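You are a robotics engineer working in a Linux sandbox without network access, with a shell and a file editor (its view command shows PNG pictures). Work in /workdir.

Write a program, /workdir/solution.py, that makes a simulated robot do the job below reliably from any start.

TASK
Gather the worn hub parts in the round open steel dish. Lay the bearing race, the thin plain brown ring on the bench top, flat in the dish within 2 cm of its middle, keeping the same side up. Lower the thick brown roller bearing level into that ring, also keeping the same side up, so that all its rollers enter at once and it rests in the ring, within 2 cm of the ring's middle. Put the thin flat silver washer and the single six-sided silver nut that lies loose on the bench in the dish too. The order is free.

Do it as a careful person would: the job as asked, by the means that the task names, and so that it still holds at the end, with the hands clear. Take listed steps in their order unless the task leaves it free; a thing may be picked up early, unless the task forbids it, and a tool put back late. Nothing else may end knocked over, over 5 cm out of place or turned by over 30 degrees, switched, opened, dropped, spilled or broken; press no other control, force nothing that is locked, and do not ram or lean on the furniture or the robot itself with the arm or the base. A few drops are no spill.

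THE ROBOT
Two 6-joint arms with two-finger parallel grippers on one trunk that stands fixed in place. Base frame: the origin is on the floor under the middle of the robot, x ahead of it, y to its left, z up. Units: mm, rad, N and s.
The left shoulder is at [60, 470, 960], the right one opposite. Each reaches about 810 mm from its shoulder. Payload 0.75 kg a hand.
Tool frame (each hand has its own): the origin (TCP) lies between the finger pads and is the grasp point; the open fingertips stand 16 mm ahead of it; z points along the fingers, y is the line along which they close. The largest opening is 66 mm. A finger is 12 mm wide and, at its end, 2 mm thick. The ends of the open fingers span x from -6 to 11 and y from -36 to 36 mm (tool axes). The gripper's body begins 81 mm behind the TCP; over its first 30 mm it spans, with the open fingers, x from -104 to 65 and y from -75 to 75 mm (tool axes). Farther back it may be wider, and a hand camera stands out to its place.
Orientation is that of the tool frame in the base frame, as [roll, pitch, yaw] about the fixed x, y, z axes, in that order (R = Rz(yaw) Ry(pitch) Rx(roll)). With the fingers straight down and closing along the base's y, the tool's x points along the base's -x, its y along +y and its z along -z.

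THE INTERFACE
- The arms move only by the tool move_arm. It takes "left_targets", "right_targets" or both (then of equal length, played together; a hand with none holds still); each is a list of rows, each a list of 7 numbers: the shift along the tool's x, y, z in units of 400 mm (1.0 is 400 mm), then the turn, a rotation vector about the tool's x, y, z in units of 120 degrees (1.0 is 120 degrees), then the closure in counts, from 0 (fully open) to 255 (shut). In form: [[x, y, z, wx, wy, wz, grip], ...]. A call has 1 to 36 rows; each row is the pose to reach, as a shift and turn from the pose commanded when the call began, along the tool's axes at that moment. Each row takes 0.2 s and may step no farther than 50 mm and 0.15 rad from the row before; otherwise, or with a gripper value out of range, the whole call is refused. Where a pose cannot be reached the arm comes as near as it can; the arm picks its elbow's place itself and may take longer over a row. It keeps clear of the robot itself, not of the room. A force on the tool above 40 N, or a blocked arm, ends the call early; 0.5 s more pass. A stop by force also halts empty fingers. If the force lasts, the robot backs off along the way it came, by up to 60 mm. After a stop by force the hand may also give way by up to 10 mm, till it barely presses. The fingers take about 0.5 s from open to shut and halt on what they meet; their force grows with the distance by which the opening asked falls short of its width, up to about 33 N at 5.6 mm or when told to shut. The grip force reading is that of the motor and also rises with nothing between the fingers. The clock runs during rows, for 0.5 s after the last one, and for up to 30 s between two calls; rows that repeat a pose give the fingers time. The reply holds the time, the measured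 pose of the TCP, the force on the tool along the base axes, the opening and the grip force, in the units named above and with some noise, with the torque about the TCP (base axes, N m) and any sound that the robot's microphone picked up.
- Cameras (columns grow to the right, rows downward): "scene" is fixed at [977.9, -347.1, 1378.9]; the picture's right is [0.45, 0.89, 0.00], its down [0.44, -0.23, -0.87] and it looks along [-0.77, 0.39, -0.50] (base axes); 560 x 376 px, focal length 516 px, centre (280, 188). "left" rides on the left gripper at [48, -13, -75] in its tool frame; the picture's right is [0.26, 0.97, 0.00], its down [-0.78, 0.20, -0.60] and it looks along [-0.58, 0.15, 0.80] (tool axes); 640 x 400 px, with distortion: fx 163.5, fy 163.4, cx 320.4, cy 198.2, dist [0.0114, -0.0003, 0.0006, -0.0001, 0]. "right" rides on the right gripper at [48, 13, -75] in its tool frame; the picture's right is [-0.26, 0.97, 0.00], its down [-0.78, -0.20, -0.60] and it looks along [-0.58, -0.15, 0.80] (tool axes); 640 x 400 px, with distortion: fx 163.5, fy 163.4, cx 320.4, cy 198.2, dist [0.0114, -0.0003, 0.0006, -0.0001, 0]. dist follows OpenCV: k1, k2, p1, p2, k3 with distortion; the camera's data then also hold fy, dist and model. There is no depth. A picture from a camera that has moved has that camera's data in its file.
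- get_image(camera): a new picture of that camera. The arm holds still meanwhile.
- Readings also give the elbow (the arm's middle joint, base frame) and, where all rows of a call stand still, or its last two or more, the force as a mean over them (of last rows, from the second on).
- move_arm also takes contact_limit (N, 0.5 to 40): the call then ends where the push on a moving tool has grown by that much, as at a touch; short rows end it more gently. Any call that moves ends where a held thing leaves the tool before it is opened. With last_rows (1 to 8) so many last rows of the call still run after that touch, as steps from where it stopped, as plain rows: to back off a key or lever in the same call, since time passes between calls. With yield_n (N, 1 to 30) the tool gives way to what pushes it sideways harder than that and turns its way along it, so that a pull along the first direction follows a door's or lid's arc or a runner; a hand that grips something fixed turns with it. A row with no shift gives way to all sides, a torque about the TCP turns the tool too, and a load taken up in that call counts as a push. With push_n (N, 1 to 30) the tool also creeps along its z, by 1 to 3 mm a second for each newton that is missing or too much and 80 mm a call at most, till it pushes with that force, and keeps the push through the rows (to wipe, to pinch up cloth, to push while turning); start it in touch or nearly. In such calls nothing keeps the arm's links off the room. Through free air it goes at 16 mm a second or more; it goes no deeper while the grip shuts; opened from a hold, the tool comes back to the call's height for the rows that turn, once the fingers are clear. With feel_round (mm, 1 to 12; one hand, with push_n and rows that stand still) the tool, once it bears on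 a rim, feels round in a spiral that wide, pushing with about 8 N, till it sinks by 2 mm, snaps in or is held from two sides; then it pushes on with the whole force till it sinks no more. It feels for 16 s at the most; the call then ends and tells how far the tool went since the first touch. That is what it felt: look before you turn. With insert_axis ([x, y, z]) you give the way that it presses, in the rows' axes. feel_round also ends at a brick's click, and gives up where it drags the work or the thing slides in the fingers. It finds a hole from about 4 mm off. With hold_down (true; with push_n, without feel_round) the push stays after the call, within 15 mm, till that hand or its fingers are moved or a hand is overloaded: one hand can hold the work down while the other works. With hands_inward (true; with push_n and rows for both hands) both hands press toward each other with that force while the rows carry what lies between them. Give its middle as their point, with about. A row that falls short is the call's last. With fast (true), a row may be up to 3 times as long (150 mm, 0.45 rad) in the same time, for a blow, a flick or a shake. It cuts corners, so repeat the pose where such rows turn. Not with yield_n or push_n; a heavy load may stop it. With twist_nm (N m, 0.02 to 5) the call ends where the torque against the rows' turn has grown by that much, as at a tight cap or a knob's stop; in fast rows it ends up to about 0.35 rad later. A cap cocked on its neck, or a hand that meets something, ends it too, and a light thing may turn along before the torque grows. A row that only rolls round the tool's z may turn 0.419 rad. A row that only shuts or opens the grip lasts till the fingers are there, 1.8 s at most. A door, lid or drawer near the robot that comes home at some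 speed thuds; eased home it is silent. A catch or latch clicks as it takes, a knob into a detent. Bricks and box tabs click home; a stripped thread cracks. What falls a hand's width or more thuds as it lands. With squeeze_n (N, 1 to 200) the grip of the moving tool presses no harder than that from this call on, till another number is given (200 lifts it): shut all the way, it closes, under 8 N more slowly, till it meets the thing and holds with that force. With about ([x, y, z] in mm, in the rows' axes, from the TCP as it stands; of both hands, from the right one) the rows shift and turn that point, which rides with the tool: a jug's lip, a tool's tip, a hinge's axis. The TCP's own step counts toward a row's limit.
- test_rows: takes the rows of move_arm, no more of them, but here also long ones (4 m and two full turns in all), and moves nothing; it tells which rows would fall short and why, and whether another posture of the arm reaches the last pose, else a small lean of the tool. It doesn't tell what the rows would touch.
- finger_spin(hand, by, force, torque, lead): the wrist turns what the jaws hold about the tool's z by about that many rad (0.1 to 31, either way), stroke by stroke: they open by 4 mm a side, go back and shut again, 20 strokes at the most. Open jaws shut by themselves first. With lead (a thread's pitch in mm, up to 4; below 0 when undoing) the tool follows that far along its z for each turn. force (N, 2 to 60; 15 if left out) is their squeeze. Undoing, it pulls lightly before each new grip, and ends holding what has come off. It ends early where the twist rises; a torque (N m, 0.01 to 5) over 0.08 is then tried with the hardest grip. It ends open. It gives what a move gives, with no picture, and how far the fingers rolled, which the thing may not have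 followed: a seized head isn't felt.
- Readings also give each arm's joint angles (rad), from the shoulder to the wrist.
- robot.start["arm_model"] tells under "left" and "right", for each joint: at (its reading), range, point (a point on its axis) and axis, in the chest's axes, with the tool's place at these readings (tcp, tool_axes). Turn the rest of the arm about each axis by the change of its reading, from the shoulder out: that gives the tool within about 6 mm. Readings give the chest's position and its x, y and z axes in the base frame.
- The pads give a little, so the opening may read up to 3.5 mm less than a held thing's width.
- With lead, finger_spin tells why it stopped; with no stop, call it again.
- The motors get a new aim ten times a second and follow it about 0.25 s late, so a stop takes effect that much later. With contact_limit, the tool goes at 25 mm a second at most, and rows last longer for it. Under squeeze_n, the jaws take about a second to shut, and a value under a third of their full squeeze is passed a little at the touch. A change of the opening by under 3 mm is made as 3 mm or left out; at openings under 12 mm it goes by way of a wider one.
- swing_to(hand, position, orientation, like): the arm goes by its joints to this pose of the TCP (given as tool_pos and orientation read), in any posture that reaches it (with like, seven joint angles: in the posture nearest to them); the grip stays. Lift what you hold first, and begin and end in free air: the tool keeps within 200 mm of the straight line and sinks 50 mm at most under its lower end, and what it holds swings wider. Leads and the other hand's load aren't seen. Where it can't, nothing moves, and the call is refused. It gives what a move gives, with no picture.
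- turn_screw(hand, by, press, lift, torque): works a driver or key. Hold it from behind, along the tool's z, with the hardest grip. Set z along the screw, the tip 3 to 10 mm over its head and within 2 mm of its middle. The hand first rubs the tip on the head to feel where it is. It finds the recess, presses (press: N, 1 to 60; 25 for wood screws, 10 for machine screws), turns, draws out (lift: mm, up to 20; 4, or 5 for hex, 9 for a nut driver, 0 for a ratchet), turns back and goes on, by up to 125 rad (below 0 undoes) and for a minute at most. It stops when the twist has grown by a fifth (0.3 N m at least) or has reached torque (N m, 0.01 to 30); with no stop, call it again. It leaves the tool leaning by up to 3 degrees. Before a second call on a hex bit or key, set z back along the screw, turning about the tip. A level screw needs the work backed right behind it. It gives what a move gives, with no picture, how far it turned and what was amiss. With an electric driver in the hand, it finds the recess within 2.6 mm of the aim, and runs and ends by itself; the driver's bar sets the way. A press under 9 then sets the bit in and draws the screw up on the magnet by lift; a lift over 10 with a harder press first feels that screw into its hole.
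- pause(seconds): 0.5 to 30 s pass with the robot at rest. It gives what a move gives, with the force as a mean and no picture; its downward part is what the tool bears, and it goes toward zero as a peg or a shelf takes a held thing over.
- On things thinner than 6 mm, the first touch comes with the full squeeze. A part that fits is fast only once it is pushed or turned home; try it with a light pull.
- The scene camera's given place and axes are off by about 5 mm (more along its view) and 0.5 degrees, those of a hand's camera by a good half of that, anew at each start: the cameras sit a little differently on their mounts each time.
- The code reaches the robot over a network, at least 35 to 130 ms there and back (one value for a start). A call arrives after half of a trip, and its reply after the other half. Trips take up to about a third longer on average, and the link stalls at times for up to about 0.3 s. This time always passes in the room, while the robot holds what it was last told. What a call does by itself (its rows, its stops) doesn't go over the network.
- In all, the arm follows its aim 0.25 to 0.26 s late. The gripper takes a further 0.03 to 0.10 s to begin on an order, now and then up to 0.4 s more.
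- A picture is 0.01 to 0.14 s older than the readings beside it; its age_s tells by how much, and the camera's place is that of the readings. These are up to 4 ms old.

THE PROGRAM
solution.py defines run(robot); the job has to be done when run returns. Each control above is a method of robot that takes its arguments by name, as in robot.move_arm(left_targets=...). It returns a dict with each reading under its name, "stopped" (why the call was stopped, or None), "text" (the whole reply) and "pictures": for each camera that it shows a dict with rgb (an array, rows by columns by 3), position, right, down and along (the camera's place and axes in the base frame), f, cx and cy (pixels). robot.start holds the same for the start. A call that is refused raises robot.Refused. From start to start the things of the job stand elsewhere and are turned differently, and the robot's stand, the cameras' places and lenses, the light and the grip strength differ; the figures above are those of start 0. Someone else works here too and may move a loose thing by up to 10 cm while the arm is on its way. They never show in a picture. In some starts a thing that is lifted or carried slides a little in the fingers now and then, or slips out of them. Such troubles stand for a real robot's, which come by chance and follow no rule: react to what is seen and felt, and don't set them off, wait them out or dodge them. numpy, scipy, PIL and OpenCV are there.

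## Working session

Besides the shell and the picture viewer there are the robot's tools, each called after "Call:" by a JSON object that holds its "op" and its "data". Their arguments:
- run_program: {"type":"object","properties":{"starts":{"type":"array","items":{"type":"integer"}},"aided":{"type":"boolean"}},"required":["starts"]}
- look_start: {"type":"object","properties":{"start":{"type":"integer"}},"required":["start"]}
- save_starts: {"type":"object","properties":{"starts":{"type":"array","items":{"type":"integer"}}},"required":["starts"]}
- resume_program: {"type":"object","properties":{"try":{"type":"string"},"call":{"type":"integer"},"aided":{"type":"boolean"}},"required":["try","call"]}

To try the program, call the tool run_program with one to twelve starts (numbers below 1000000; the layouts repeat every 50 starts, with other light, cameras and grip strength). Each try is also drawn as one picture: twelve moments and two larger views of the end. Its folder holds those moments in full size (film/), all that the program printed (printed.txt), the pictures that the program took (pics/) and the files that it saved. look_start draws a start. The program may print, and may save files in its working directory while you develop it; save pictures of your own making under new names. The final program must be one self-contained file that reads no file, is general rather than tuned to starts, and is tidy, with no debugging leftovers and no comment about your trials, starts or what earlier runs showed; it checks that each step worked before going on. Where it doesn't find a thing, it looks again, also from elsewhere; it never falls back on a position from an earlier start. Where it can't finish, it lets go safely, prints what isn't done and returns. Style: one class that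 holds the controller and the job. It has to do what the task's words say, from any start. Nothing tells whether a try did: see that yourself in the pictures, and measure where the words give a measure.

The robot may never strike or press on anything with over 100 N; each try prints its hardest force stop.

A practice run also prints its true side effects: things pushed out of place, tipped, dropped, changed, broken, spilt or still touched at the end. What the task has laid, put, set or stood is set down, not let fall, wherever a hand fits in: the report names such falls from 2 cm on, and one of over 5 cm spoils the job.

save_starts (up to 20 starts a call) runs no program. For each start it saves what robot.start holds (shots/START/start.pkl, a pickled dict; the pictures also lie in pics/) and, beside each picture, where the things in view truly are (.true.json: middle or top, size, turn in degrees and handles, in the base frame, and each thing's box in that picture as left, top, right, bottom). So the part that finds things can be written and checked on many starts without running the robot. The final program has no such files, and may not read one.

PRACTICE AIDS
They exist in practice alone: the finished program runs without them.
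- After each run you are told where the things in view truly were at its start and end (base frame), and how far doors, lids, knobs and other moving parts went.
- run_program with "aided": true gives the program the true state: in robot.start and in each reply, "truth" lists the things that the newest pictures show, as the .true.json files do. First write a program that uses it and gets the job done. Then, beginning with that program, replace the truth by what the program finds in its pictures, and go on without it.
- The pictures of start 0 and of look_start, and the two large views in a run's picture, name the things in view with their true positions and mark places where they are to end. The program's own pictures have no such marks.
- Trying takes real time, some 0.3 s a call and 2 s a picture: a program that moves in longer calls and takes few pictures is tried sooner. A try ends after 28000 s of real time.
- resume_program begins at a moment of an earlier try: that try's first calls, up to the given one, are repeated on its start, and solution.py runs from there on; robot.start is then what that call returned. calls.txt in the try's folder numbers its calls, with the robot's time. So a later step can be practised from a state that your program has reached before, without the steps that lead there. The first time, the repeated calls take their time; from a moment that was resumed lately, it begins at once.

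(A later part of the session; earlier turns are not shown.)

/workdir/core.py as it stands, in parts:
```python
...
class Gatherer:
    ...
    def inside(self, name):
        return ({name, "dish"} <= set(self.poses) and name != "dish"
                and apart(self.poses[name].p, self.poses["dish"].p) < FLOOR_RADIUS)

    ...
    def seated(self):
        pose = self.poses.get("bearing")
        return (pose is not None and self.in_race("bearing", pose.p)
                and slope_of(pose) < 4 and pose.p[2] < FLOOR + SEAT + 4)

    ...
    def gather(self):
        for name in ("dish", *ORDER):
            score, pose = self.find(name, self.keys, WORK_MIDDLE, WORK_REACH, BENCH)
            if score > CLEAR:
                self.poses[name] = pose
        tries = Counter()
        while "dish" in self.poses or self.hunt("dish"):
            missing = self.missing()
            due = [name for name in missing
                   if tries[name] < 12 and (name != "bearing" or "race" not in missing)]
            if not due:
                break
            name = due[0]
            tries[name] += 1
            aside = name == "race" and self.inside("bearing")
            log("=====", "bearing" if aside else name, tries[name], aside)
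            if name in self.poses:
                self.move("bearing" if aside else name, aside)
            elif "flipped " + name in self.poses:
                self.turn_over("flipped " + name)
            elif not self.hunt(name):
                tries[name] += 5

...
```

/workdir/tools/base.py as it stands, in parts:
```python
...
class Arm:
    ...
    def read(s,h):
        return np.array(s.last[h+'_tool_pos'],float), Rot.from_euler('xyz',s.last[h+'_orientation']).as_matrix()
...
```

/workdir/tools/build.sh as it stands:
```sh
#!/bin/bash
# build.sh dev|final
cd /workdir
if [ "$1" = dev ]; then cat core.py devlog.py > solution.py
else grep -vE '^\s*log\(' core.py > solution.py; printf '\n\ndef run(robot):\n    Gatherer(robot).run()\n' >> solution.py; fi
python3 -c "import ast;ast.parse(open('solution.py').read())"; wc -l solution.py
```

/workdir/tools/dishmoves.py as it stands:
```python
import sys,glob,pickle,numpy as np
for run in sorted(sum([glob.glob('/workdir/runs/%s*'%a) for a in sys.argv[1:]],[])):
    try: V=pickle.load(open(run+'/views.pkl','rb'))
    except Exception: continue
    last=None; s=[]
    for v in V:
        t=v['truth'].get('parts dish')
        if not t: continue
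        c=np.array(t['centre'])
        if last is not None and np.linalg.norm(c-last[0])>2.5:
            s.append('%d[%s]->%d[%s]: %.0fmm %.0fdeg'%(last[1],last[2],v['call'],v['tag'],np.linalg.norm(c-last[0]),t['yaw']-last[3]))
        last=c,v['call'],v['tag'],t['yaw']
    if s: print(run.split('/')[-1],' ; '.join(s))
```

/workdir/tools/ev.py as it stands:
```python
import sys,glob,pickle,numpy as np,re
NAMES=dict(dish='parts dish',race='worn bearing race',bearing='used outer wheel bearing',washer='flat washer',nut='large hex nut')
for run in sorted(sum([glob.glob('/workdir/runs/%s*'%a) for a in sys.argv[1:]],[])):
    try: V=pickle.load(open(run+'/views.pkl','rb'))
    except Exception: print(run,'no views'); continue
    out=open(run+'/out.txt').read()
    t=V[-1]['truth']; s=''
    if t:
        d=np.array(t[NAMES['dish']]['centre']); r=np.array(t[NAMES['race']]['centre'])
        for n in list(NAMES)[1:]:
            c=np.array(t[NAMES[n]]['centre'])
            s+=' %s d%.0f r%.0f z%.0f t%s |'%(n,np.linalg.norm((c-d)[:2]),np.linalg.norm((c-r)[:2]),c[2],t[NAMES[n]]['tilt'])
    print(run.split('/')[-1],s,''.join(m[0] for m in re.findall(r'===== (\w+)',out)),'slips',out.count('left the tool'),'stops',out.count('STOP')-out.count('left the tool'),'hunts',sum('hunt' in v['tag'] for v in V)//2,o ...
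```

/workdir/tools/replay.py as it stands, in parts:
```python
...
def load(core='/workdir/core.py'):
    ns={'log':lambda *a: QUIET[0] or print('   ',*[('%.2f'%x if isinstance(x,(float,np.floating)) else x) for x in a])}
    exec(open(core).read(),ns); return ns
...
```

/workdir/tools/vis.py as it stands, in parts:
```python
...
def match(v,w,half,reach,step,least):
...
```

Call:
{"op": "run_program", "data": {"starts": [436,437,438,439,440,441], "aided": true}}

```text
start 436: the program ran to its end; ended at 201 s after 117 calls; force stops 0; side effects: none; picture: runs/062_start436/film.png
truly, at the start (base frame, mm): worn bearing race middle [450.0, 210.0, 907.0], turned -90.0 degrees; dish top [485.0, 82.0, 914.0], turned 3.0 degrees; used outer wheel bearing middle [334.0, -113.0, 908.0], turned -25.0 degrees; flat washer middle [329.0, 26.0, 901.0], turned -41.0 degrees; parts dish middle [485.0, 82.0, 921.0], turned 3.0 degrees; large hex nut middle [370.0, 0.0, 905.0], turned -90.0 degrees; hand ratchet middle [550.0, 418.0, 910.0], turned -90.0 degrees; battery pack middle [680.0, 299.0, 921.0], turned 97.0 degrees
truly, at the end (base frame, mm): worn bearing race middle [486.0, 75.0, 921.0], turned -92.0 degrees; dish top [485.0, 82.0, 914.0], turned 3.0 degrees; used outer wheel bearing middle [486.0, 74.0, 926.0], turned -4.0 degrees; flat washer middle [463.0, 121.0, 915.0], turned -46.0 degrees; parts dish middle [485.0, 82.0, 921.0], turned 3.0 degrees; large hex nut middle [532.0, 68.0, 919.0], turned -54.0 degrees; hand ratchet middle [550.0, 418.0, 910.0], turned -90.0 degrees; short socket middle [593.0, -456.0, 917.0], turned -111.0 degrees; short socket middle [599.0, -436.0, 917.0], turned -131.0 degrees; short socket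 middle [604.0, -416.0, 917.0], turned -107.0 degrees; short socket middle [610.0, -395.0, 917.0], turned -139.0 degrees; short socket middle [618.0, -374.0, 918.0], turned -35.0 degrees; short socket middle [625.0, -350.0, 918.0], turned -109.0 degrees; short socket middle [633.0, -324.0, 918.0], turned -105.0 degrees; cordless ratchet trigger middle [680.0, 390.0, 946.0], slid to -0.0 (shut 0.0, open 4.0); short socket middle [641.0, -296.0, 918.0], turned -103.0 degrees
truly, parts that move: hand ratchet reverse lever turns from -30 (shut) to 30 (open) degrees: -30 at the start, -30 to -30 on the way, -30 at the end; cordless ratchet trigger slides from 0 (shut) to 4 (open) mm: -0 at the start, -0 to -0 on the way, -0 at the end; hand ratchet drive square turns from 0 (shut) to 360 (open) degrees: -0 at the start, -0 to -0 on the way, -0 at the end; cordless ratchet reverse lever turns from -30 (shut) to 30 (open) degrees: -30 at the start, -30 to -30 on the way, -30 at the end
All parts are in the dish.

start 437: the program ran to its end; ended at 261 s after 141 calls; force stops 0; side effects: none; picture: runs/062_start437/film.png
truly, at the start (base frame, mm): worn bearing race middle [322.0, 49.0, 907.0], turned -21.0 degrees; dish top [481.0, -93.0, 914.0], turned -75.0 degrees; used outer wheel bearing middle [449.0, -254.0, 908.0], turned -3.0 degrees; flat washer middle [306.0, -33.0, 901.0], turned -87.0 degrees; parts dish middle [481.0, -93.0, 921.0], turned -75.0 degrees; large hex nut middle [320.0, -150.0, 905.0], turned -90.0 degrees; hand ratchet middle [500.0, 268.0, 910.0], turned -90.0 degrees; battery pack middle [630.0, 149.0, 921.0], turned 97.0 degrees; grease brush middle [349.0, 413.0, 904.0], turned -89.0 degrees; cordless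 ratchet trigger middle [630.0, 240.0, 946.0], slid to -0.0 (shut 0.0, open 4.0); short socket middle [591.0, -446.0, 918.0], turned -103.0 degrees
truly, at the end (base frame, mm): worn bearing race middle [490.0, -84.0, 921.0], turned -45.0 degrees; dish top [481.0, -93.0, 914.0], turned -75.0 degrees; used outer wheel bearing middle [490.0, -84.0, 926.0], turned 10.0 degrees; flat washer middle [458.0, -132.0, 915.0], turned -75.0 degrees; parts dish middle [481.0, -93.0, 921.0], turned -75.0 degrees; large hex nut middle [436.0, -92.0, 919.0], turned -114.0 degrees; hand ratchet middle [500.0, 268.0, 910.0], turned -90.0 degrees; short socket middle [583.0, -474.0, 918.0], turned -105.0 degrees; short socket middle [574.0, -500.0, 918.0], turned -109.0 degrees; short socket middle [591.0, -446.0, 918.0], turned -103.0 degrees; short socket middle [568.0, -524.0, 918.0], turned -35.0 degrees; socket tray middle [604.0, -468.0, 919.0], turned -105.0 degrees; deep socket middle [618.0, -492.0, 935.0], turned -85.0 degrees; deep socket middle [628.0, -465.0, 935.0], turned -113.0 degrees; deep socket middle [636.0, -438.0, 935.0], turned -83.0 degrees; deep socket middle [644.0, -414.0, 935.0], turned 65.0 degrees
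truly, parts that move: cordless ratchet trigger slides from 0 (shut) to 4 (open) mm: -0 at the start, -0 to -0 on the way, -0 at the end; hand ratchet reverse lever turns from -30 (shut) to 30 (open) degrees: -30 at the start, -30 to -30 on the way, -30 at the end; hand ratchet drive square turns from 0 (shut) to 360 (open) degrees: -0 at the start, -0 to -0 on the way, -0 at the end; cordless ratchet drive square turns from 0 (shut) to 360 (open) degrees: 0 at the start, 0 to 0 on the way, 0 at the end; cordless ratchet reverse lever turns from -30 (shut) to 30 (open) degrees: -30 at the start, -30 to -30 on the way, -30 at the end; universal joint head turns from -28 (shut) to 28 (open) degrees: 13 at the start, 13 to 13 on the way, 13 at the end
All parts are in the dish.

start 438: the program ran to its end; ended at 198 s after 117 calls; force stops 0; side effects: none; picture: runs/062_start438/film.png
truly, at the start (base frame, mm): worn bearing race middle [503.0, -27.0, 907.0], turned -138.0 degrees; dish top [506.0, -178.0, 914.0], turned -91.0 degrees; used outer wheel bearing middle [328.0, -228.0, 908.0], turned 6.0 degrees; flat washer middle [387.0, 31.0, 901.0], turned -36.0 degrees; parts dish middle [506.0, -178.0, 921.0], turned -91.0 degrees; large hex nut middle [370.0, -150.0, 905.0], turned -90.0 degrees; short socket middle [641.0, -446.0, 918.0], turned -103.0 degrees; short socket middle [633.0, -474.0, 918.0], turned -105.0 degrees; short socket middle [624.0, -500.0, 918.0], turned -109.0 degrees; short socket middle [618.0, -524.0, 918.0], turned -35.0 degrees; short socket middle [610.0, -545.0, 917.0], turned -139.0 degrees; short socket middle [604.0, -566.0, 917.0], turned -107.0 degrees; socket tray middle [654.0, -468.0, 919.0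], turned -105.0 degrees; deep socket middle [678.0, -465.0, 935.0], turned -113.0 degrees; deep socket middle [686.0, -438.0, 935.0], turned -83.0 degrees; deep socket middle [668.0, -492.0, 935.0], turned -85.0 degrees
truly, at the end (base frame, mm): worn bearing race middle [520.0, -181.0, 921.0], turned -154.0 degrees; dish top [506.0, -178.0, 914.0], turned -91.0 degrees; used outer wheel bearing middle [520.0, -181.0, 926.0], turned -5.0 degrees; flat washer middle [462.0, -188.0, 915.0], turned -91.0 degrees; parts dish middle [506.0, -178.0, 921.0], turned -91.0 degrees; red shop rag middle [430.0, 579.0, 903.0], its own corners [[311.0, 694.0, 901.0], [316.0, 467.0, 901.0], [549.0, 468.0, 901.0], [550.0, 694.0, 901.0]], 97% lying open; hand ratchet drive square middle [550.0, 360.0, 921.0], turned to -0.0 degrees (shut 0.0, open 360.0); hand ratchet reverse lever middle [546.0, 331.0, 919.0], turned to -30.0 degrees (shut -30.0, open 30.0); hand ratchet middle [550.0, 268.0, 910.0], turned -90.0 degrees; short socket middle [624.0, -500.0, 918.0], turned -109.0 degrees; short socket middle [633.0, -474.0, 918.0], turned -105.0 degrees; short socket middle [618.0, -524.0, 918.0], turned -35.0 degrees; short socket middle [641.0, -446.0, 918.0], turned -103.0 degrees; short socket middle [610.0, -545.0, 917.0], turned -139.0 degrees; short socket middle [604.0, -566.0, 917.0], turned -107.0 degrees; short socket middle [599.0, -586.0, 917.0], turned -131.0 degrees
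truly, parts that move: hand ratchet reverse lever turns from -30 (shut) to 30 (open) degrees: -30 at the start, -30 to -30 on the way, -30 at the end; hand ratchet drive square turns from 0 (shut) to 360 (open) degrees: -0 at the start, -0 to -0 on the way, -0 at the end; cordless ratchet trigger slides from 0 (shut) to 4 (open) mm: -0 at the start, -0 to -0 on the way, -0 at the end; cordless ratchet reverse lever turns from -30 (shut) to 30 (open) degrees: -30 at the start, -30 to -30 on the way, -30 at the end; cordless ratchet drive square turns from 0 (shut) to 360 (open) degrees: 0 at the start, 0 to 0 on the way, 0 at the end; universal joint head turns from -28 (shut) to 28 (open) degrees: 13 at the start, 13 to 13 on the way, 13 at the end
All parts are in the dish.

start 439: the program ran to its end; ended at 334 s after 162 calls; force stops 0; side effects: none; picture: runs/062_start439/film.png
truly, at the start (base frame, mm): worn bearing race middle [426.0, 148.0, 907.0], turned 11.0 degrees; dish top [490.0, -7.0, 914.0], turned -151.0 degrees; used outer wheel bearing middle [293.0, -192.0, 908.0], turned -112.0 degrees; flat washer middle [321.0, 143.0, 901.0], turned 135.0 degrees; parts dish middle [490.0, -7.0, 921.0], turned -151.0 degrees; large hex nut middle [320.0, -50.0, 905.0], turned -90.0 degrees; hand ratchet middle [500.0, 368.0, 910.0], turned -90.0 degrees; battery pack middle [630.0, 249.0, 921.0], turned 97.0 degrees; cordless ratchet trigger middle [630.0, 340.0, 946.0], slid to -0.0 (shut 0.0, open 4.0); grease brush middle [348.0, 513.0, 904.0], turned -89.0 degrees; cordless ratchet middle [630.0, 389.0, 921.0], turned 100.0 degrees; short socket middle [591.0, -346.0, 918.0], turned -103.0 degrees
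truly, at the end (base frame, mm): worn bearing race middle [489.0, -1.0, 921.0], turned 2.0 degrees; dish top [490.0, -7.0, 914.0], turned -151.0 degrees; used outer wheel bearing middle [489.0, -1.0, 926.0], turned -80.0 degrees; flat washer middle [523.0, -42.0, 915.0], turned 146.0 degrees; parts dish middle [490.0, -7.0, 921.0], turned -151.0 degrees; large hex nut middle [525.0, 26.0, 919.0], turned -74.0 degrees; hand ratchet middle [500.0, 368.0, 910.0], turned -90.0 degrees; short socket middle [554.0, -466.0, 917.0], turned -107.0 degrees; short socket middle [560.0, -445.0, 917.0], turned -139.0 degrees; short socket middle [549.0, -486.0, 917.0], turned -131.0 degrees; short socket middle [568.0, -424.0, 918.0], turned -35.0 degrees; short socket middle [575.0, -400.0, 918.0], turned -109.0 degrees; short socket middle [583.0, -374.0, 918.0], turned -105.0 degrees; short socket middle [591.0, -346.0, 918.0], turned -103.0 degrees; deep socket middle [619.0, -392.0, 935.0], turned -85.0 degrees; socket tray middle [604.0, -368.0, 919.0], turned -105.0 degrees
truly, parts that move: cordless ratchet trigger slides from 0 (shut) to 4 (open) mm: -0 at the start, -0 to -0 on the way, -0 at the end; universal joint head turns from -28 (shut) to 28 (open) degrees: 13 at the start, 13 to 13 on the way, 13 at the end; hand ratchet reverse lever turns from -30 (shut) to 30 (open) degrees: -30 at the start, -30 to -30 on the way, -30 at the end; hand ratchet drive square turns from 0 (shut) to 360 (open) degrees: -0 at the start, -0 to -0 on the way, -0 at the end
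All parts are in the dish.

start 440: the program ran to its end; ended at 194 s after 115 calls; force stops 0; side effects: none; picture: runs/062_start440/film.png
truly, at the start (base frame, mm): worn bearing race middle [343.0, 106.0, 907.0], turned 5.0 degrees; dish top [481.0, -30.0, 914.0], turned -12.0 degrees; used outer wheel bearing middle [408.0, -220.0, 908.0], turned -150.0 degrees; flat washer middle [288.0, 41.0, 901.0], turned 58.0 degrees; parts dish middle [481.0, -30.0, 921.0], turned -12.0 degrees; large hex nut middle [320.0, -100.0, 905.0], turned -90.0 degrees; hand ratchet middle [500.0, 318.0, 910.0], turned -90.0 degrees; short socket middle [591.0, -396.0, 918.0], turned -103.0 degrees; battery pack middle [630.0, 199.0, 921.0], turned 97.0 degrees; short socket middle [583.0, -424.0, 918.0], turned -105.0 degrees; deep socket middle [658.0, -321.0, 935.0], turned 95.0 degrees; deep socket middle [669.0, -280.0, 935.0], turned 45.0 degrees; deep socket middle [664.0, -300.0, 935.0], turned 15.0 degrees; deep socket middle [652.0, -342.0, 935.0], turned 25.0 degrees; deep socket middle [644.0, -364.0, 935.0], turned 65.0 degrees; deep socket middle [636.0, -388.0, 935.0], turned -83.0 degrees
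truly, at the end (base frame, mm): worn bearing race middle [487.0, -16.0, 921.0], turned -11.0 degrees; dish top [481.0, -30.0, 914.0], turned -13.0 degrees; used outer wheel bearing middle [487.0, -16.0, 926.0], turned -120.0 degrees; flat washer middle [448.0, -62.0, 915.0], turned 32.0 degrees; parts dish middle [481.0, -30.0, 921.0], turned -13.0 degrees; large hex nut middle [517.0, -65.0, 919.0], turned -48.0 degrees; grease brush middle [348.0, 463.0, 904.0], turned -89.0 degrees; hand ratchet drive square middle [500.0, 410.0, 921.0], turned to -0.0 degrees (shut 0.0, open 360.0); hand ratchet middle [500.0, 318.0, 910.0], turned -90.0 degrees; red shop rag middle [380.0, 629.0, 903.0], its own corners [[261.0, 744.0, 901.0], [266.0, 517.0, 901.0], [499.0, 518.0, 901.0], [500.0, 744.0, 901.0]], 97% lying open; short socket middle [568.0, -474.0, 918.0], turned -35.0 degrees; short socket middle [560.0, -495.0, 917.0], turned -139.0 degrees; short socket middle [575.0, -450.0, 918.0], turned -109.0 degrees; short socket middle [554.0, -516.0, 917.0], turned -107.0 degrees; short socket middle [583.0, -424.0, 918.0], turned -105.0 degrees; short socket middle [591.0, -396.0, 918.0], turned -103.0 degrees
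truly, parts that move: universal joint head turns from -28 (shut) to 28 (open) degrees: 13 at the start, 13 to 13 on the way, 13 at the end; hand ratchet drive square turns from 0 (shut) to 360 (open) degrees: -0 at the start, -0 to -0 on the way, -0 at the end; cordless ratchet trigger slides from 0 (shut) to 4 (open) mm: -0 at the start, -0 to -0 on the way, -0 at the end; hand ratchet reverse lever turns from -30 (shut) to 30 (open) degrees: -30 at the start, -30 to -30 on the way, -30 at the end; cordless ratchet reverse lever turns from -30 (shut) to 30 (open) degrees: -30 at the start, -30 to -30 on the way, -30 at the end; cordless ratchet drive square turns from 0 (shut) to 360 (open) degrees: 0 at the start, 0 to 0 on the way, 0 at the end
All parts are in the dish.

start 441: the program ran to its end; ended at 313 s after 186 calls; force stops 0; side effects: none; picture: runs/062_start441/film.png
truly, at the start (base frame, mm): worn bearing race middle [527.0, 104.0, 907.0], turned -173.0 degrees; dish top [528.0, -67.0, 914.0], turned -165.0 degrees; used outer wheel bearing middle [371.0, -198.0, 908.0], turned -65.0 degrees; flat washer middle [370.0, -34.0, 901.0], turned 19.0 degrees; parts dish middle [528.0, -67.0, 921.0], turned -165.0 degrees; large hex nut middle [370.0, -100.0, 905.0], turned -90.0 degrees; hand ratchet middle [550.0, 318.0, 910.0], turned -90.0 degrees
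truly, at the end (base frame, mm): worn bearing race middle [533.0, -73.0, 921.0], turned 134.0 degrees; dish top [528.0, -66.0, 914.0], turned -163.0 degrees; used outer wheel bearing middle [533.0, -73.0, 926.0], turned -82.0 degrees; flat washer middle [497.0, -35.0, 915.0], turned -4.0 degrees; parts dish middle [528.0, -66.0, 921.0], turned -163.0 degrees; large hex nut middle [553.0, -23.0, 919.0], turned -39.0 degrees; grease brush middle [398.0, 463.0, 904.0], turned -89.0 degrees; hand ratchet drive square middle [550.0, 410.0, 921.0], turned to -0.0 degrees (shut 0.0, open 360.0); hand ratchet middle [550.0, 318.0, 910.0], turned -90.0 degrees; red shop rag middle [430.0, 629.0, 903.0], its own corners [[311.0, 744.0, 901.0], [316.0, 517.0, 901.0], [549.0, 518.0, 901.0], [550.0, 744.0, 901.0]], 97% lying open; short socket middle [610.0, -495.0, 917.0], turned -139.0 degrees; short socket middle [618.0, -474.0, 918.0], turned -35.0 degrees; short socket middle [604.0, -516.0, 917.0], turned -107.0 degrees; short socket middle [625.0, -450.0, 918.0], turned -109.0 degrees; short socket middle [633.0, -424.0, 918.0], turned -105.0 degrees; short socket middle [641.0, -396.0, 918.0], turned -103.0 degrees
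truly, parts that move: universal joint head turns from -28 (shut) to 28 (open) degrees: 13 at the start, 13 to 13 on the way, 13 at the end; hand ratchet drive square turns from 0 (shut) to 360 (open) degrees: -0 at the start, -0 to -0 on the way, -0 at the end; cordless ratchet trigger slides from 0 (shut) to 4 (open) mm: -0 at the start, -0 to -0 on the way, -0 at the end; hand ratchet reverse lever turns from -30 (shut) to 30 (open) degrees: -30 at the start, -30 to -30 on the way, -30 at the end; cordless ratchet reverse lever turns from -30 (shut) to 30 (open) degrees: -30 at the start, -30 to -30 on the way, -30 at the end; cordless ratchet drive square turns from 0 (shut) to 360 (open) degrees: 0 at the start, 0 to 0 on the way, 0 at the end
All parts are in the dish.
```

```bash
cd /workdir && cp tools/final_v11.py solution.py; python3 tools/ev.py 061; python3 tools/dishmoves.py 061; for r in runs/061*; do echo "## $r"; awk '/DISHMOVE/{printf "\n%s %s %s %s: ",$2,$3,$4,$5; on=1} /=====/{on=0} on&&/find dish 125/{printf "%s ",$4} on&&/ down /{printf "| down "; on=0} /STOP/{printf " STOP "}' $r/out.txt; echo; done
```

```text
## runs/061*
awk: fatal: cannot open file `runs/061*/out.txt' for reading: No such file or directory
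```

```bash
cd /workdir && cp core.py tools/core_v12.py; python3 tools/ev.py 062 | cut -c1-175; python3 tools/dishmoves.py 062; for r in runs/062*; do echo -n "## $r"; awk '/DISHMOVE/{printf "\n%s: ",$0; on=1} /=====/{on=0} on&&/find dish 125/{printf "%s ",$4} on&&/ down /{printf "| down "; on=0} /STOP/{printf " STOP "}' $r/out.txt | sed 's/ *DISHMOVE//; s/  */ /g' | cut -c1-150; done
```

```text
062_start436  race d7 r0 z921 t0 | bearing d8 r1 z926 t1 | washer d45 r51 z915 t0 | nut d49 r47 z919 t0 | wnrrb slips 0 stops 0 hunts 0 All parts are in the dish.
062_start437  race d13 r0 z921 t0 | bearing d13 r0 z926 t0 | washer d45 r58 z915 t0 | nut d45 r55 z919 t0 | wwnrb slips 1 stops 0 hunts 3 All parts are in the dish.
062_start438  race d14 r0 z921 t0 | bearing d14 r0 z926 t0 | washer d45 r58 z915 t0 | nut d50 r51 z919 t0 | wnrb slips 0 stops 0 hunts 0 All parts are in the dish.
062_start439  race d6 r0 z921 t0 | bearing d6 r0 z926 t0 | washer d48 r53 z915 t0 | nut d48 r45 z919 t0 | wnrbb slips 0 stops 0 hunts 9 All parts are in the dish.
062_start440  race d15 r0 z921 t0 | bearing d15 r0 z926 t1 | washer d46 r60 z915 t0 | nut d50 r57 z919 t0 | wnrb slips 0 stops 0 hunts 0 All parts are in the dish.
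062_start441  race d9 r0 z921 t0 | bearing d9 r0 z926 t0 | washer d44 r52 z915 t180 | nut d50 r54 z919 t0 | wwwwwnrb slips 1 stops 0 hunts 1 All parts are in the dish.
## runs/062_start436
 washer [-40.7 -39.7 -0. ]: 0.90 | down 
 nut [ 65.6 -11.3 -0. ]: 0.74 | down 
 race [20.5 48.7 -0. ]: 0.85 | down 
 bearing [40.5 45. -0. ]: 0.78 | down 
## runs/062_start437
 washer [ 23.1 -41.6 -0. ]: 0.67 STOP 
 nut [-21.7 47.9 -0. ]: 0.76 | down 
 race [-62.9 61.8 -0. ]: 0.71 0.46 | down 
 bearing [-30.2 77.2 -0. ]: 0.60 | down 
## runs/062_start438
 washer [38.7 83.4 -0. ]: 0.38 0.60 | down 
 nut [-23.1 72.3 -0. ]: 0.79 | down 
 race [-19.2 -58.4 -0. ]: 0.70 | down 
 bearing [-50.3 41.2 -0. ]: 0.83 | down 
## runs/062_start439
 washer [50.7 46.5 -0. ]: 0.58 | down 
 nut [-45.6 -76.2 -0. ]: 0.74 | down 
 race [76.7 20.6 -0. ]: 0.53 | down 
 bearing [-7.1 52.8 -0. ]: 0.66 | down 
## runs/062_start440
 washer [ 44.6 -19.3 -0. ]: 0.56 | down 
 nut [-17.4 -72.7 -0. ]: 0.81 | down 
 race [ 61.7 -73.8 -0. ]: 0.66 | down 
 bearing [ 26.3 -38.1 -0. ]: 0.71 | down 
## runs/062_start441
 washer [-29.4 56.8 -0. ]: 0.30 0.36 0.31 0.35 0.31 0.36 0.31 0.36 0.35 0.21 | down STOP 
 nut [-2.7 74.5 -0. ]: 0.73 | down 
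 race [-24. -58.4 -0. ]: 0.65 0.31 0.38 | down 
 bearing [ 45.6 -82. -0. ]: 0.83 | down 
```

```bash
cd /workdir && grep -E '=====|HUNT|plan|STOP|closed| down' runs/062_start441/out.txt | cut -c1-130 | head -24; echo; awk '/===== bearing 1/,/===== bearing 2/' runs/062_start439/out.txt | grep -E 'HUNT|plan|closed| down|find (flipped )?bearing|grip|find race' | cut -c1-110 | head -40
```

```text
       ===== washer 1 False
       plan washer 7.46 ('right', array([ 6., 39.]), '0.2 4.9')
       ===== washer 2 False
       plan washer 7.74 ('right', array([20., 39.]), '0.5 4.9')
       ===== washer 3 False
       plan washer 8.24 ('right', array([27., 39.]), '0.7 4.9')
       closed 24.50 9.10 [ 2.7 -1.   0.6]
       down [1.8 0.8 0.7]
       ===== washer 4 False
       plan washer 8.22 ('right', array([27., 39.]), '0.7 4.9')
       closed 24.50 9.10 [ 4.7 -2.1  0.3]
   STOP 77 move_arm stopped in row 7 (right hand): the held thing left the tool; the commanded pose is now the measured one
   HUNT washer [492.5  11.2 900. ] 0 TRUE [488.0, 13.0, 901.0] 180 [900.0, 902.0]
       ===== washer 5 False
       plan washer 36.89 ('left', array([33., 33.]), '5.7 28.6')
       closed 24.50 9.40 [-0.7 -3.6  0.6]
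       down [ 0.3  0.3 -5.8]
       ===== nut 1 False
       plan nut 9.43 ('right', array([39., 39.]), '2.2 7.2')
       closed 20.20 33.10 [-0.4  1.1 -0.7]
       down [ 0.5  1.3 -0.8]
       ===== race 1 False
       plan race 15.56 ('right', array([50., 50.]), '5.5 10.1')
       closed 6.10 32.70 [0.3 1.6 2.1]

       plan bearing 2.21 ('right', array([27., 27.]), '1.3 1.0')
       find bearing 7 0.81 [ 290.5 -190.4  900. ] 0.00
       find bearing 7 0.07 [ 296.4 -190.6  900. ] 0.00
       find bearing 125 0.52 [ 374.  -200.1  900. ] 0.00
       find race 7 0.38 [485.7  -3.2 914. ] 0.00
       find race 125 0.38 [485.8  -3.5 914. ] 0.00
       find race 125 0.13 [ 428.7 -117.5  900. ] 0.00
       find bearing 140 0.60 [ 373.9 -200.5  900. ] 0.00
       find bearing 140 -9.00 None None
       find flipped bearing 140 0.43 [ 372.6 -202.4  900. ] 0.00
       find flipped bearing 140 -9.00 None None
       find bearing 140 0.60 [ 373.9 -200.5  900. ] 0.00
       find bearing 140 -9.00 None None
       find flipped bearing 140 0.43 [ 372.6 -202.4  900. ] 0.00
       find flipped bearing 140 -9.00 None None
       find race 7 1.10 [485.9  -2.3 914. ] 0.00
       find bearing 140 0.18 [616.4  54.  900. ] 0.00
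       find bearing 140 0.27 [474.2   0.8 914. ] 0.00
       find flipped bearing 140 0.25 [445.8  37.8 900. ] 0.00
       find flipped bearing 140 0.29 [478.8   3.6 914. ] 0.00
       find bearing 140 0.22 [448.7  36.  919.7] 57.79
       find bearing 140 0.29 [480.2  -3.  920.9] 25.24
       find flipped bearing 140 0.25 [445.8  37.8 900. ] 0.00
       find flipped bearing 140 0.30 [479.    4.7 917.7] 12.25
       find race 7 0.81 [486.   -2.5 914. ] 0.00
       find bearing 140 0.56 [ 373.4 -201.2  900. ] 0.00
       find bearing 140 0.35 [469.    4.9 914. ] 0.00
       find flipped bearing 140 0.46 [ 373.5 -199.9  900. ] 0.00
       find flipped bearing 140 0.22 [464.   17.8 914. ] 0.00
       find bearing 140 0.56 [ 373.4 -201.2  900. ] 0.00
       find bearing 140 0.37 [464.    2.6 917.6] 4.34
       find flipped bearing 140 0.46 [ 373.5 -199.9  900. ] 0.00
       find flipped bearing 140 0.25 [465.1 -37.2 918.7] 16.43
       find race 7 1.05 [486.   -2.2 914. ] 0.00
       find bearing 140 0.21 [ 680.8 -133.8  900. ] 0.00
       find bearing 140 0.25 [475.    2.1 914. ] 0.00
       find flipped bearing 140 0.20 [ 677.3 -137.8  900. ] 0.00
       find flipped bearing 140 0.37 [485.2   7.  914. ] 0.00
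       find bearing 140 0.21 [ 680.8 -133.8  900. ] 0.00
       find bearing 140 0.30 [479.8   1.7 924.6] 27.33
```

```bash
cd /workdir && awk '/===== washer 1/,/===== washer 3/' runs/062_start441/out.txt | grep -E 'find (dish|washer)|look|=====' | cut -c1-100 | head -24; cat > /tmp/fd.py <<'E'
import glob,re,pickle,numpy as np,sys
for run in sorted(glob.glob('/workdir/runs/%s*'%sys.argv[1])):
    V=pickle.load(open(run+'/views.pkl','rb')); T={v['call']:v['truth'] for v in V}; call=None; bad=[]
    for l in open(run+'/out.txt'):
        m=re.match(r'\s*(\d+) look',l)
        if m: call=int(m[1])
        m=re.match(r'\s*find dish 125 ([\d.-]+) \[([^\]]*)\]',l)
        if m and call in T and np.linalg.norm((np.array(m[2].split(),float)-T[call]['parts dish']['centre'])[:2])>14: bad.append(float(m[1]))
    print(run[-3:],'false dish scores: n',len(bad),'max',max(bad,default=0))
E
python3 /tmp/fd.py 062
```

```text
       ===== washer 1 False
   17 look r sup 1624 shift [1.6 1.7 0. ] twist [0.3 0.  0.2] cpu 1.0
       find dish 7 0.53 [531.4 -67.8 900. ] 0.00
       find washer 7 1.22 [374.9 -35.5 900. ] 0.00
   19 look r sup 1238 shift [1.9 1.9 0.5] twist [0.2 0.  0.2] cpu 0.8
       find dish 7 0.15 [533.5 -66.5 900. ] 0.00
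       find dish 125 0.17 [ 444.  -126.7  900. ] 0.00
       find washer 7 0.13 [377.  -38.8 900. ] 0.00
       find washer 125 0.97 [419.4  16.6 900. ] 0.00
       ===== washer 2 False
   23 look r sup 1065 shift [1.7 2.2 0.2] twist [0.2 0.  0.2] cpu 0.8
       find dish 7 0.75 [532.1 -67.9 900. ] 0.00
       find washer 7 0.19 [417.2  22.9 900. ] 0.00
       find washer 125 1.03 [434.9  34.6 900. ] 0.00
       ===== washer 3 False
436 false dish scores: n 3 max 0.25
437 false dish scores: n 2 max 0.17
438 false dish scores: n 3 max 0.25
439 false dish scores: n 4 max 0.12
440 false dish scores: n 5 max 0.24
441 false dish scores: n 9 max 0.31
```

```bash
cd /workdir && python3 - <<'E'
import glob,cv2,numpy as np
run='runs/059_start426'
C=[(int(l.split()[0]),l.split()[1]) for l in open(run+'/calls.txt') if 'get_image' in l]
P=sorted(f for f in glob.glob(run+'/pics/*.png') if '/000_' not in f)
ims=[]
for (n,t),f in zip(C,P):
    if 105<n<190 and 'scene' not in f:
        im=cv2.resize(cv2.imread(f)[20:300,130:510],(247,182)); cv2.putText(im,'%d t%s'%(n,t),(3,12),0,0.45,(0,255,255)); ims.append(im)
while len(ims)%5: ims.append(ims[0]*0)
cv2.imwrite('/tmp/o.png',np.vstack([np.hstack(ims[i:i+5]) for i in range(0,len(ims),5)])); print(len(ims))
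E
```

```text
25
```

View /tmp/o.png

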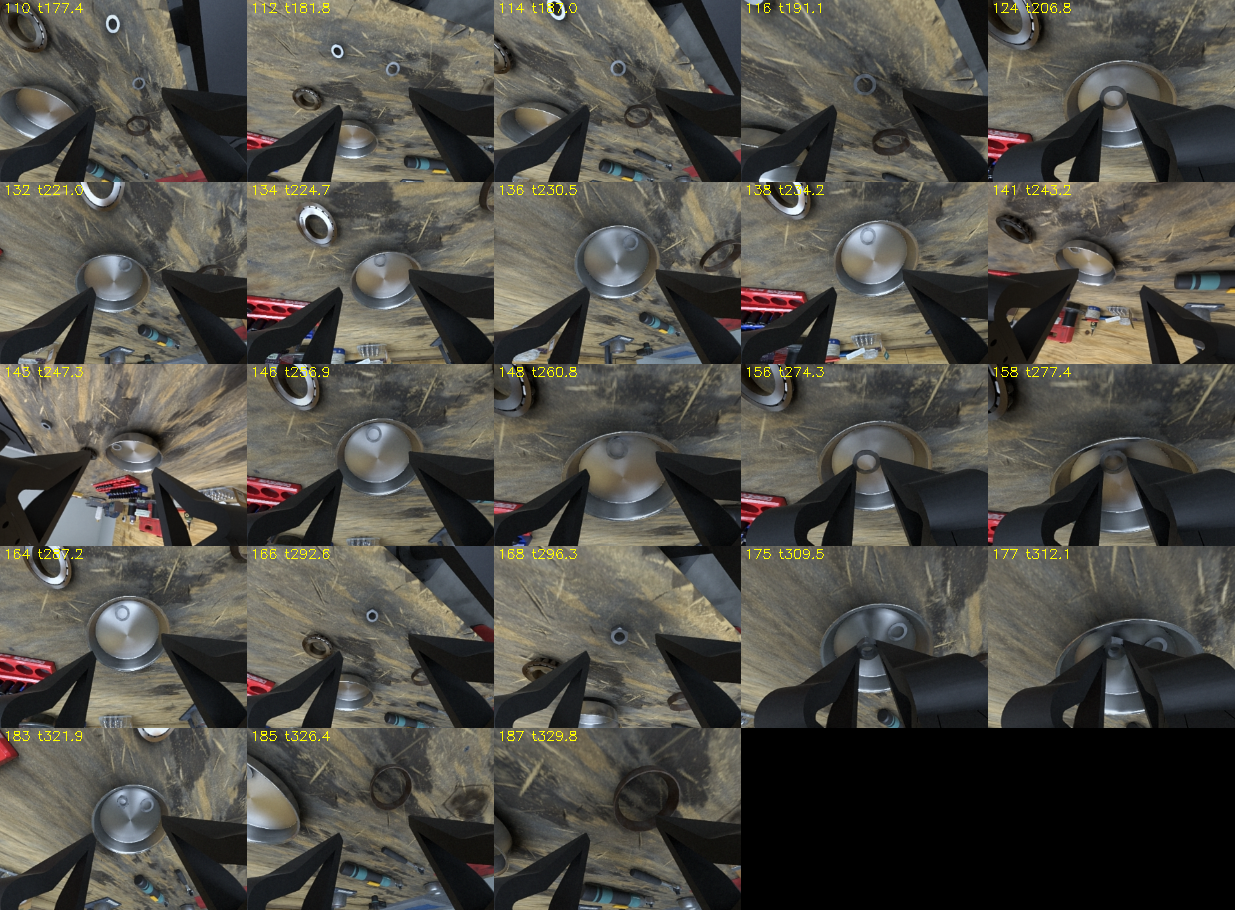

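```bash
cd /workdir && python3 - <<'E'
s=open('core.py').read()
s=s.replace('''aside = name == "race" and self.inside("bearing")''','''aside = name == "race" and (self.inside("bearing") or self.seated())''')
open('core.py','w').write(s)
E
cp core.py tools/core_v12.py; tools/build.sh final && cp solution.py tools/final_v12.py; awk 'length>100' solution.py; grep -c 'inj\|DISHMOVE' solution.py
```

```text
1358 solution.py
0
```

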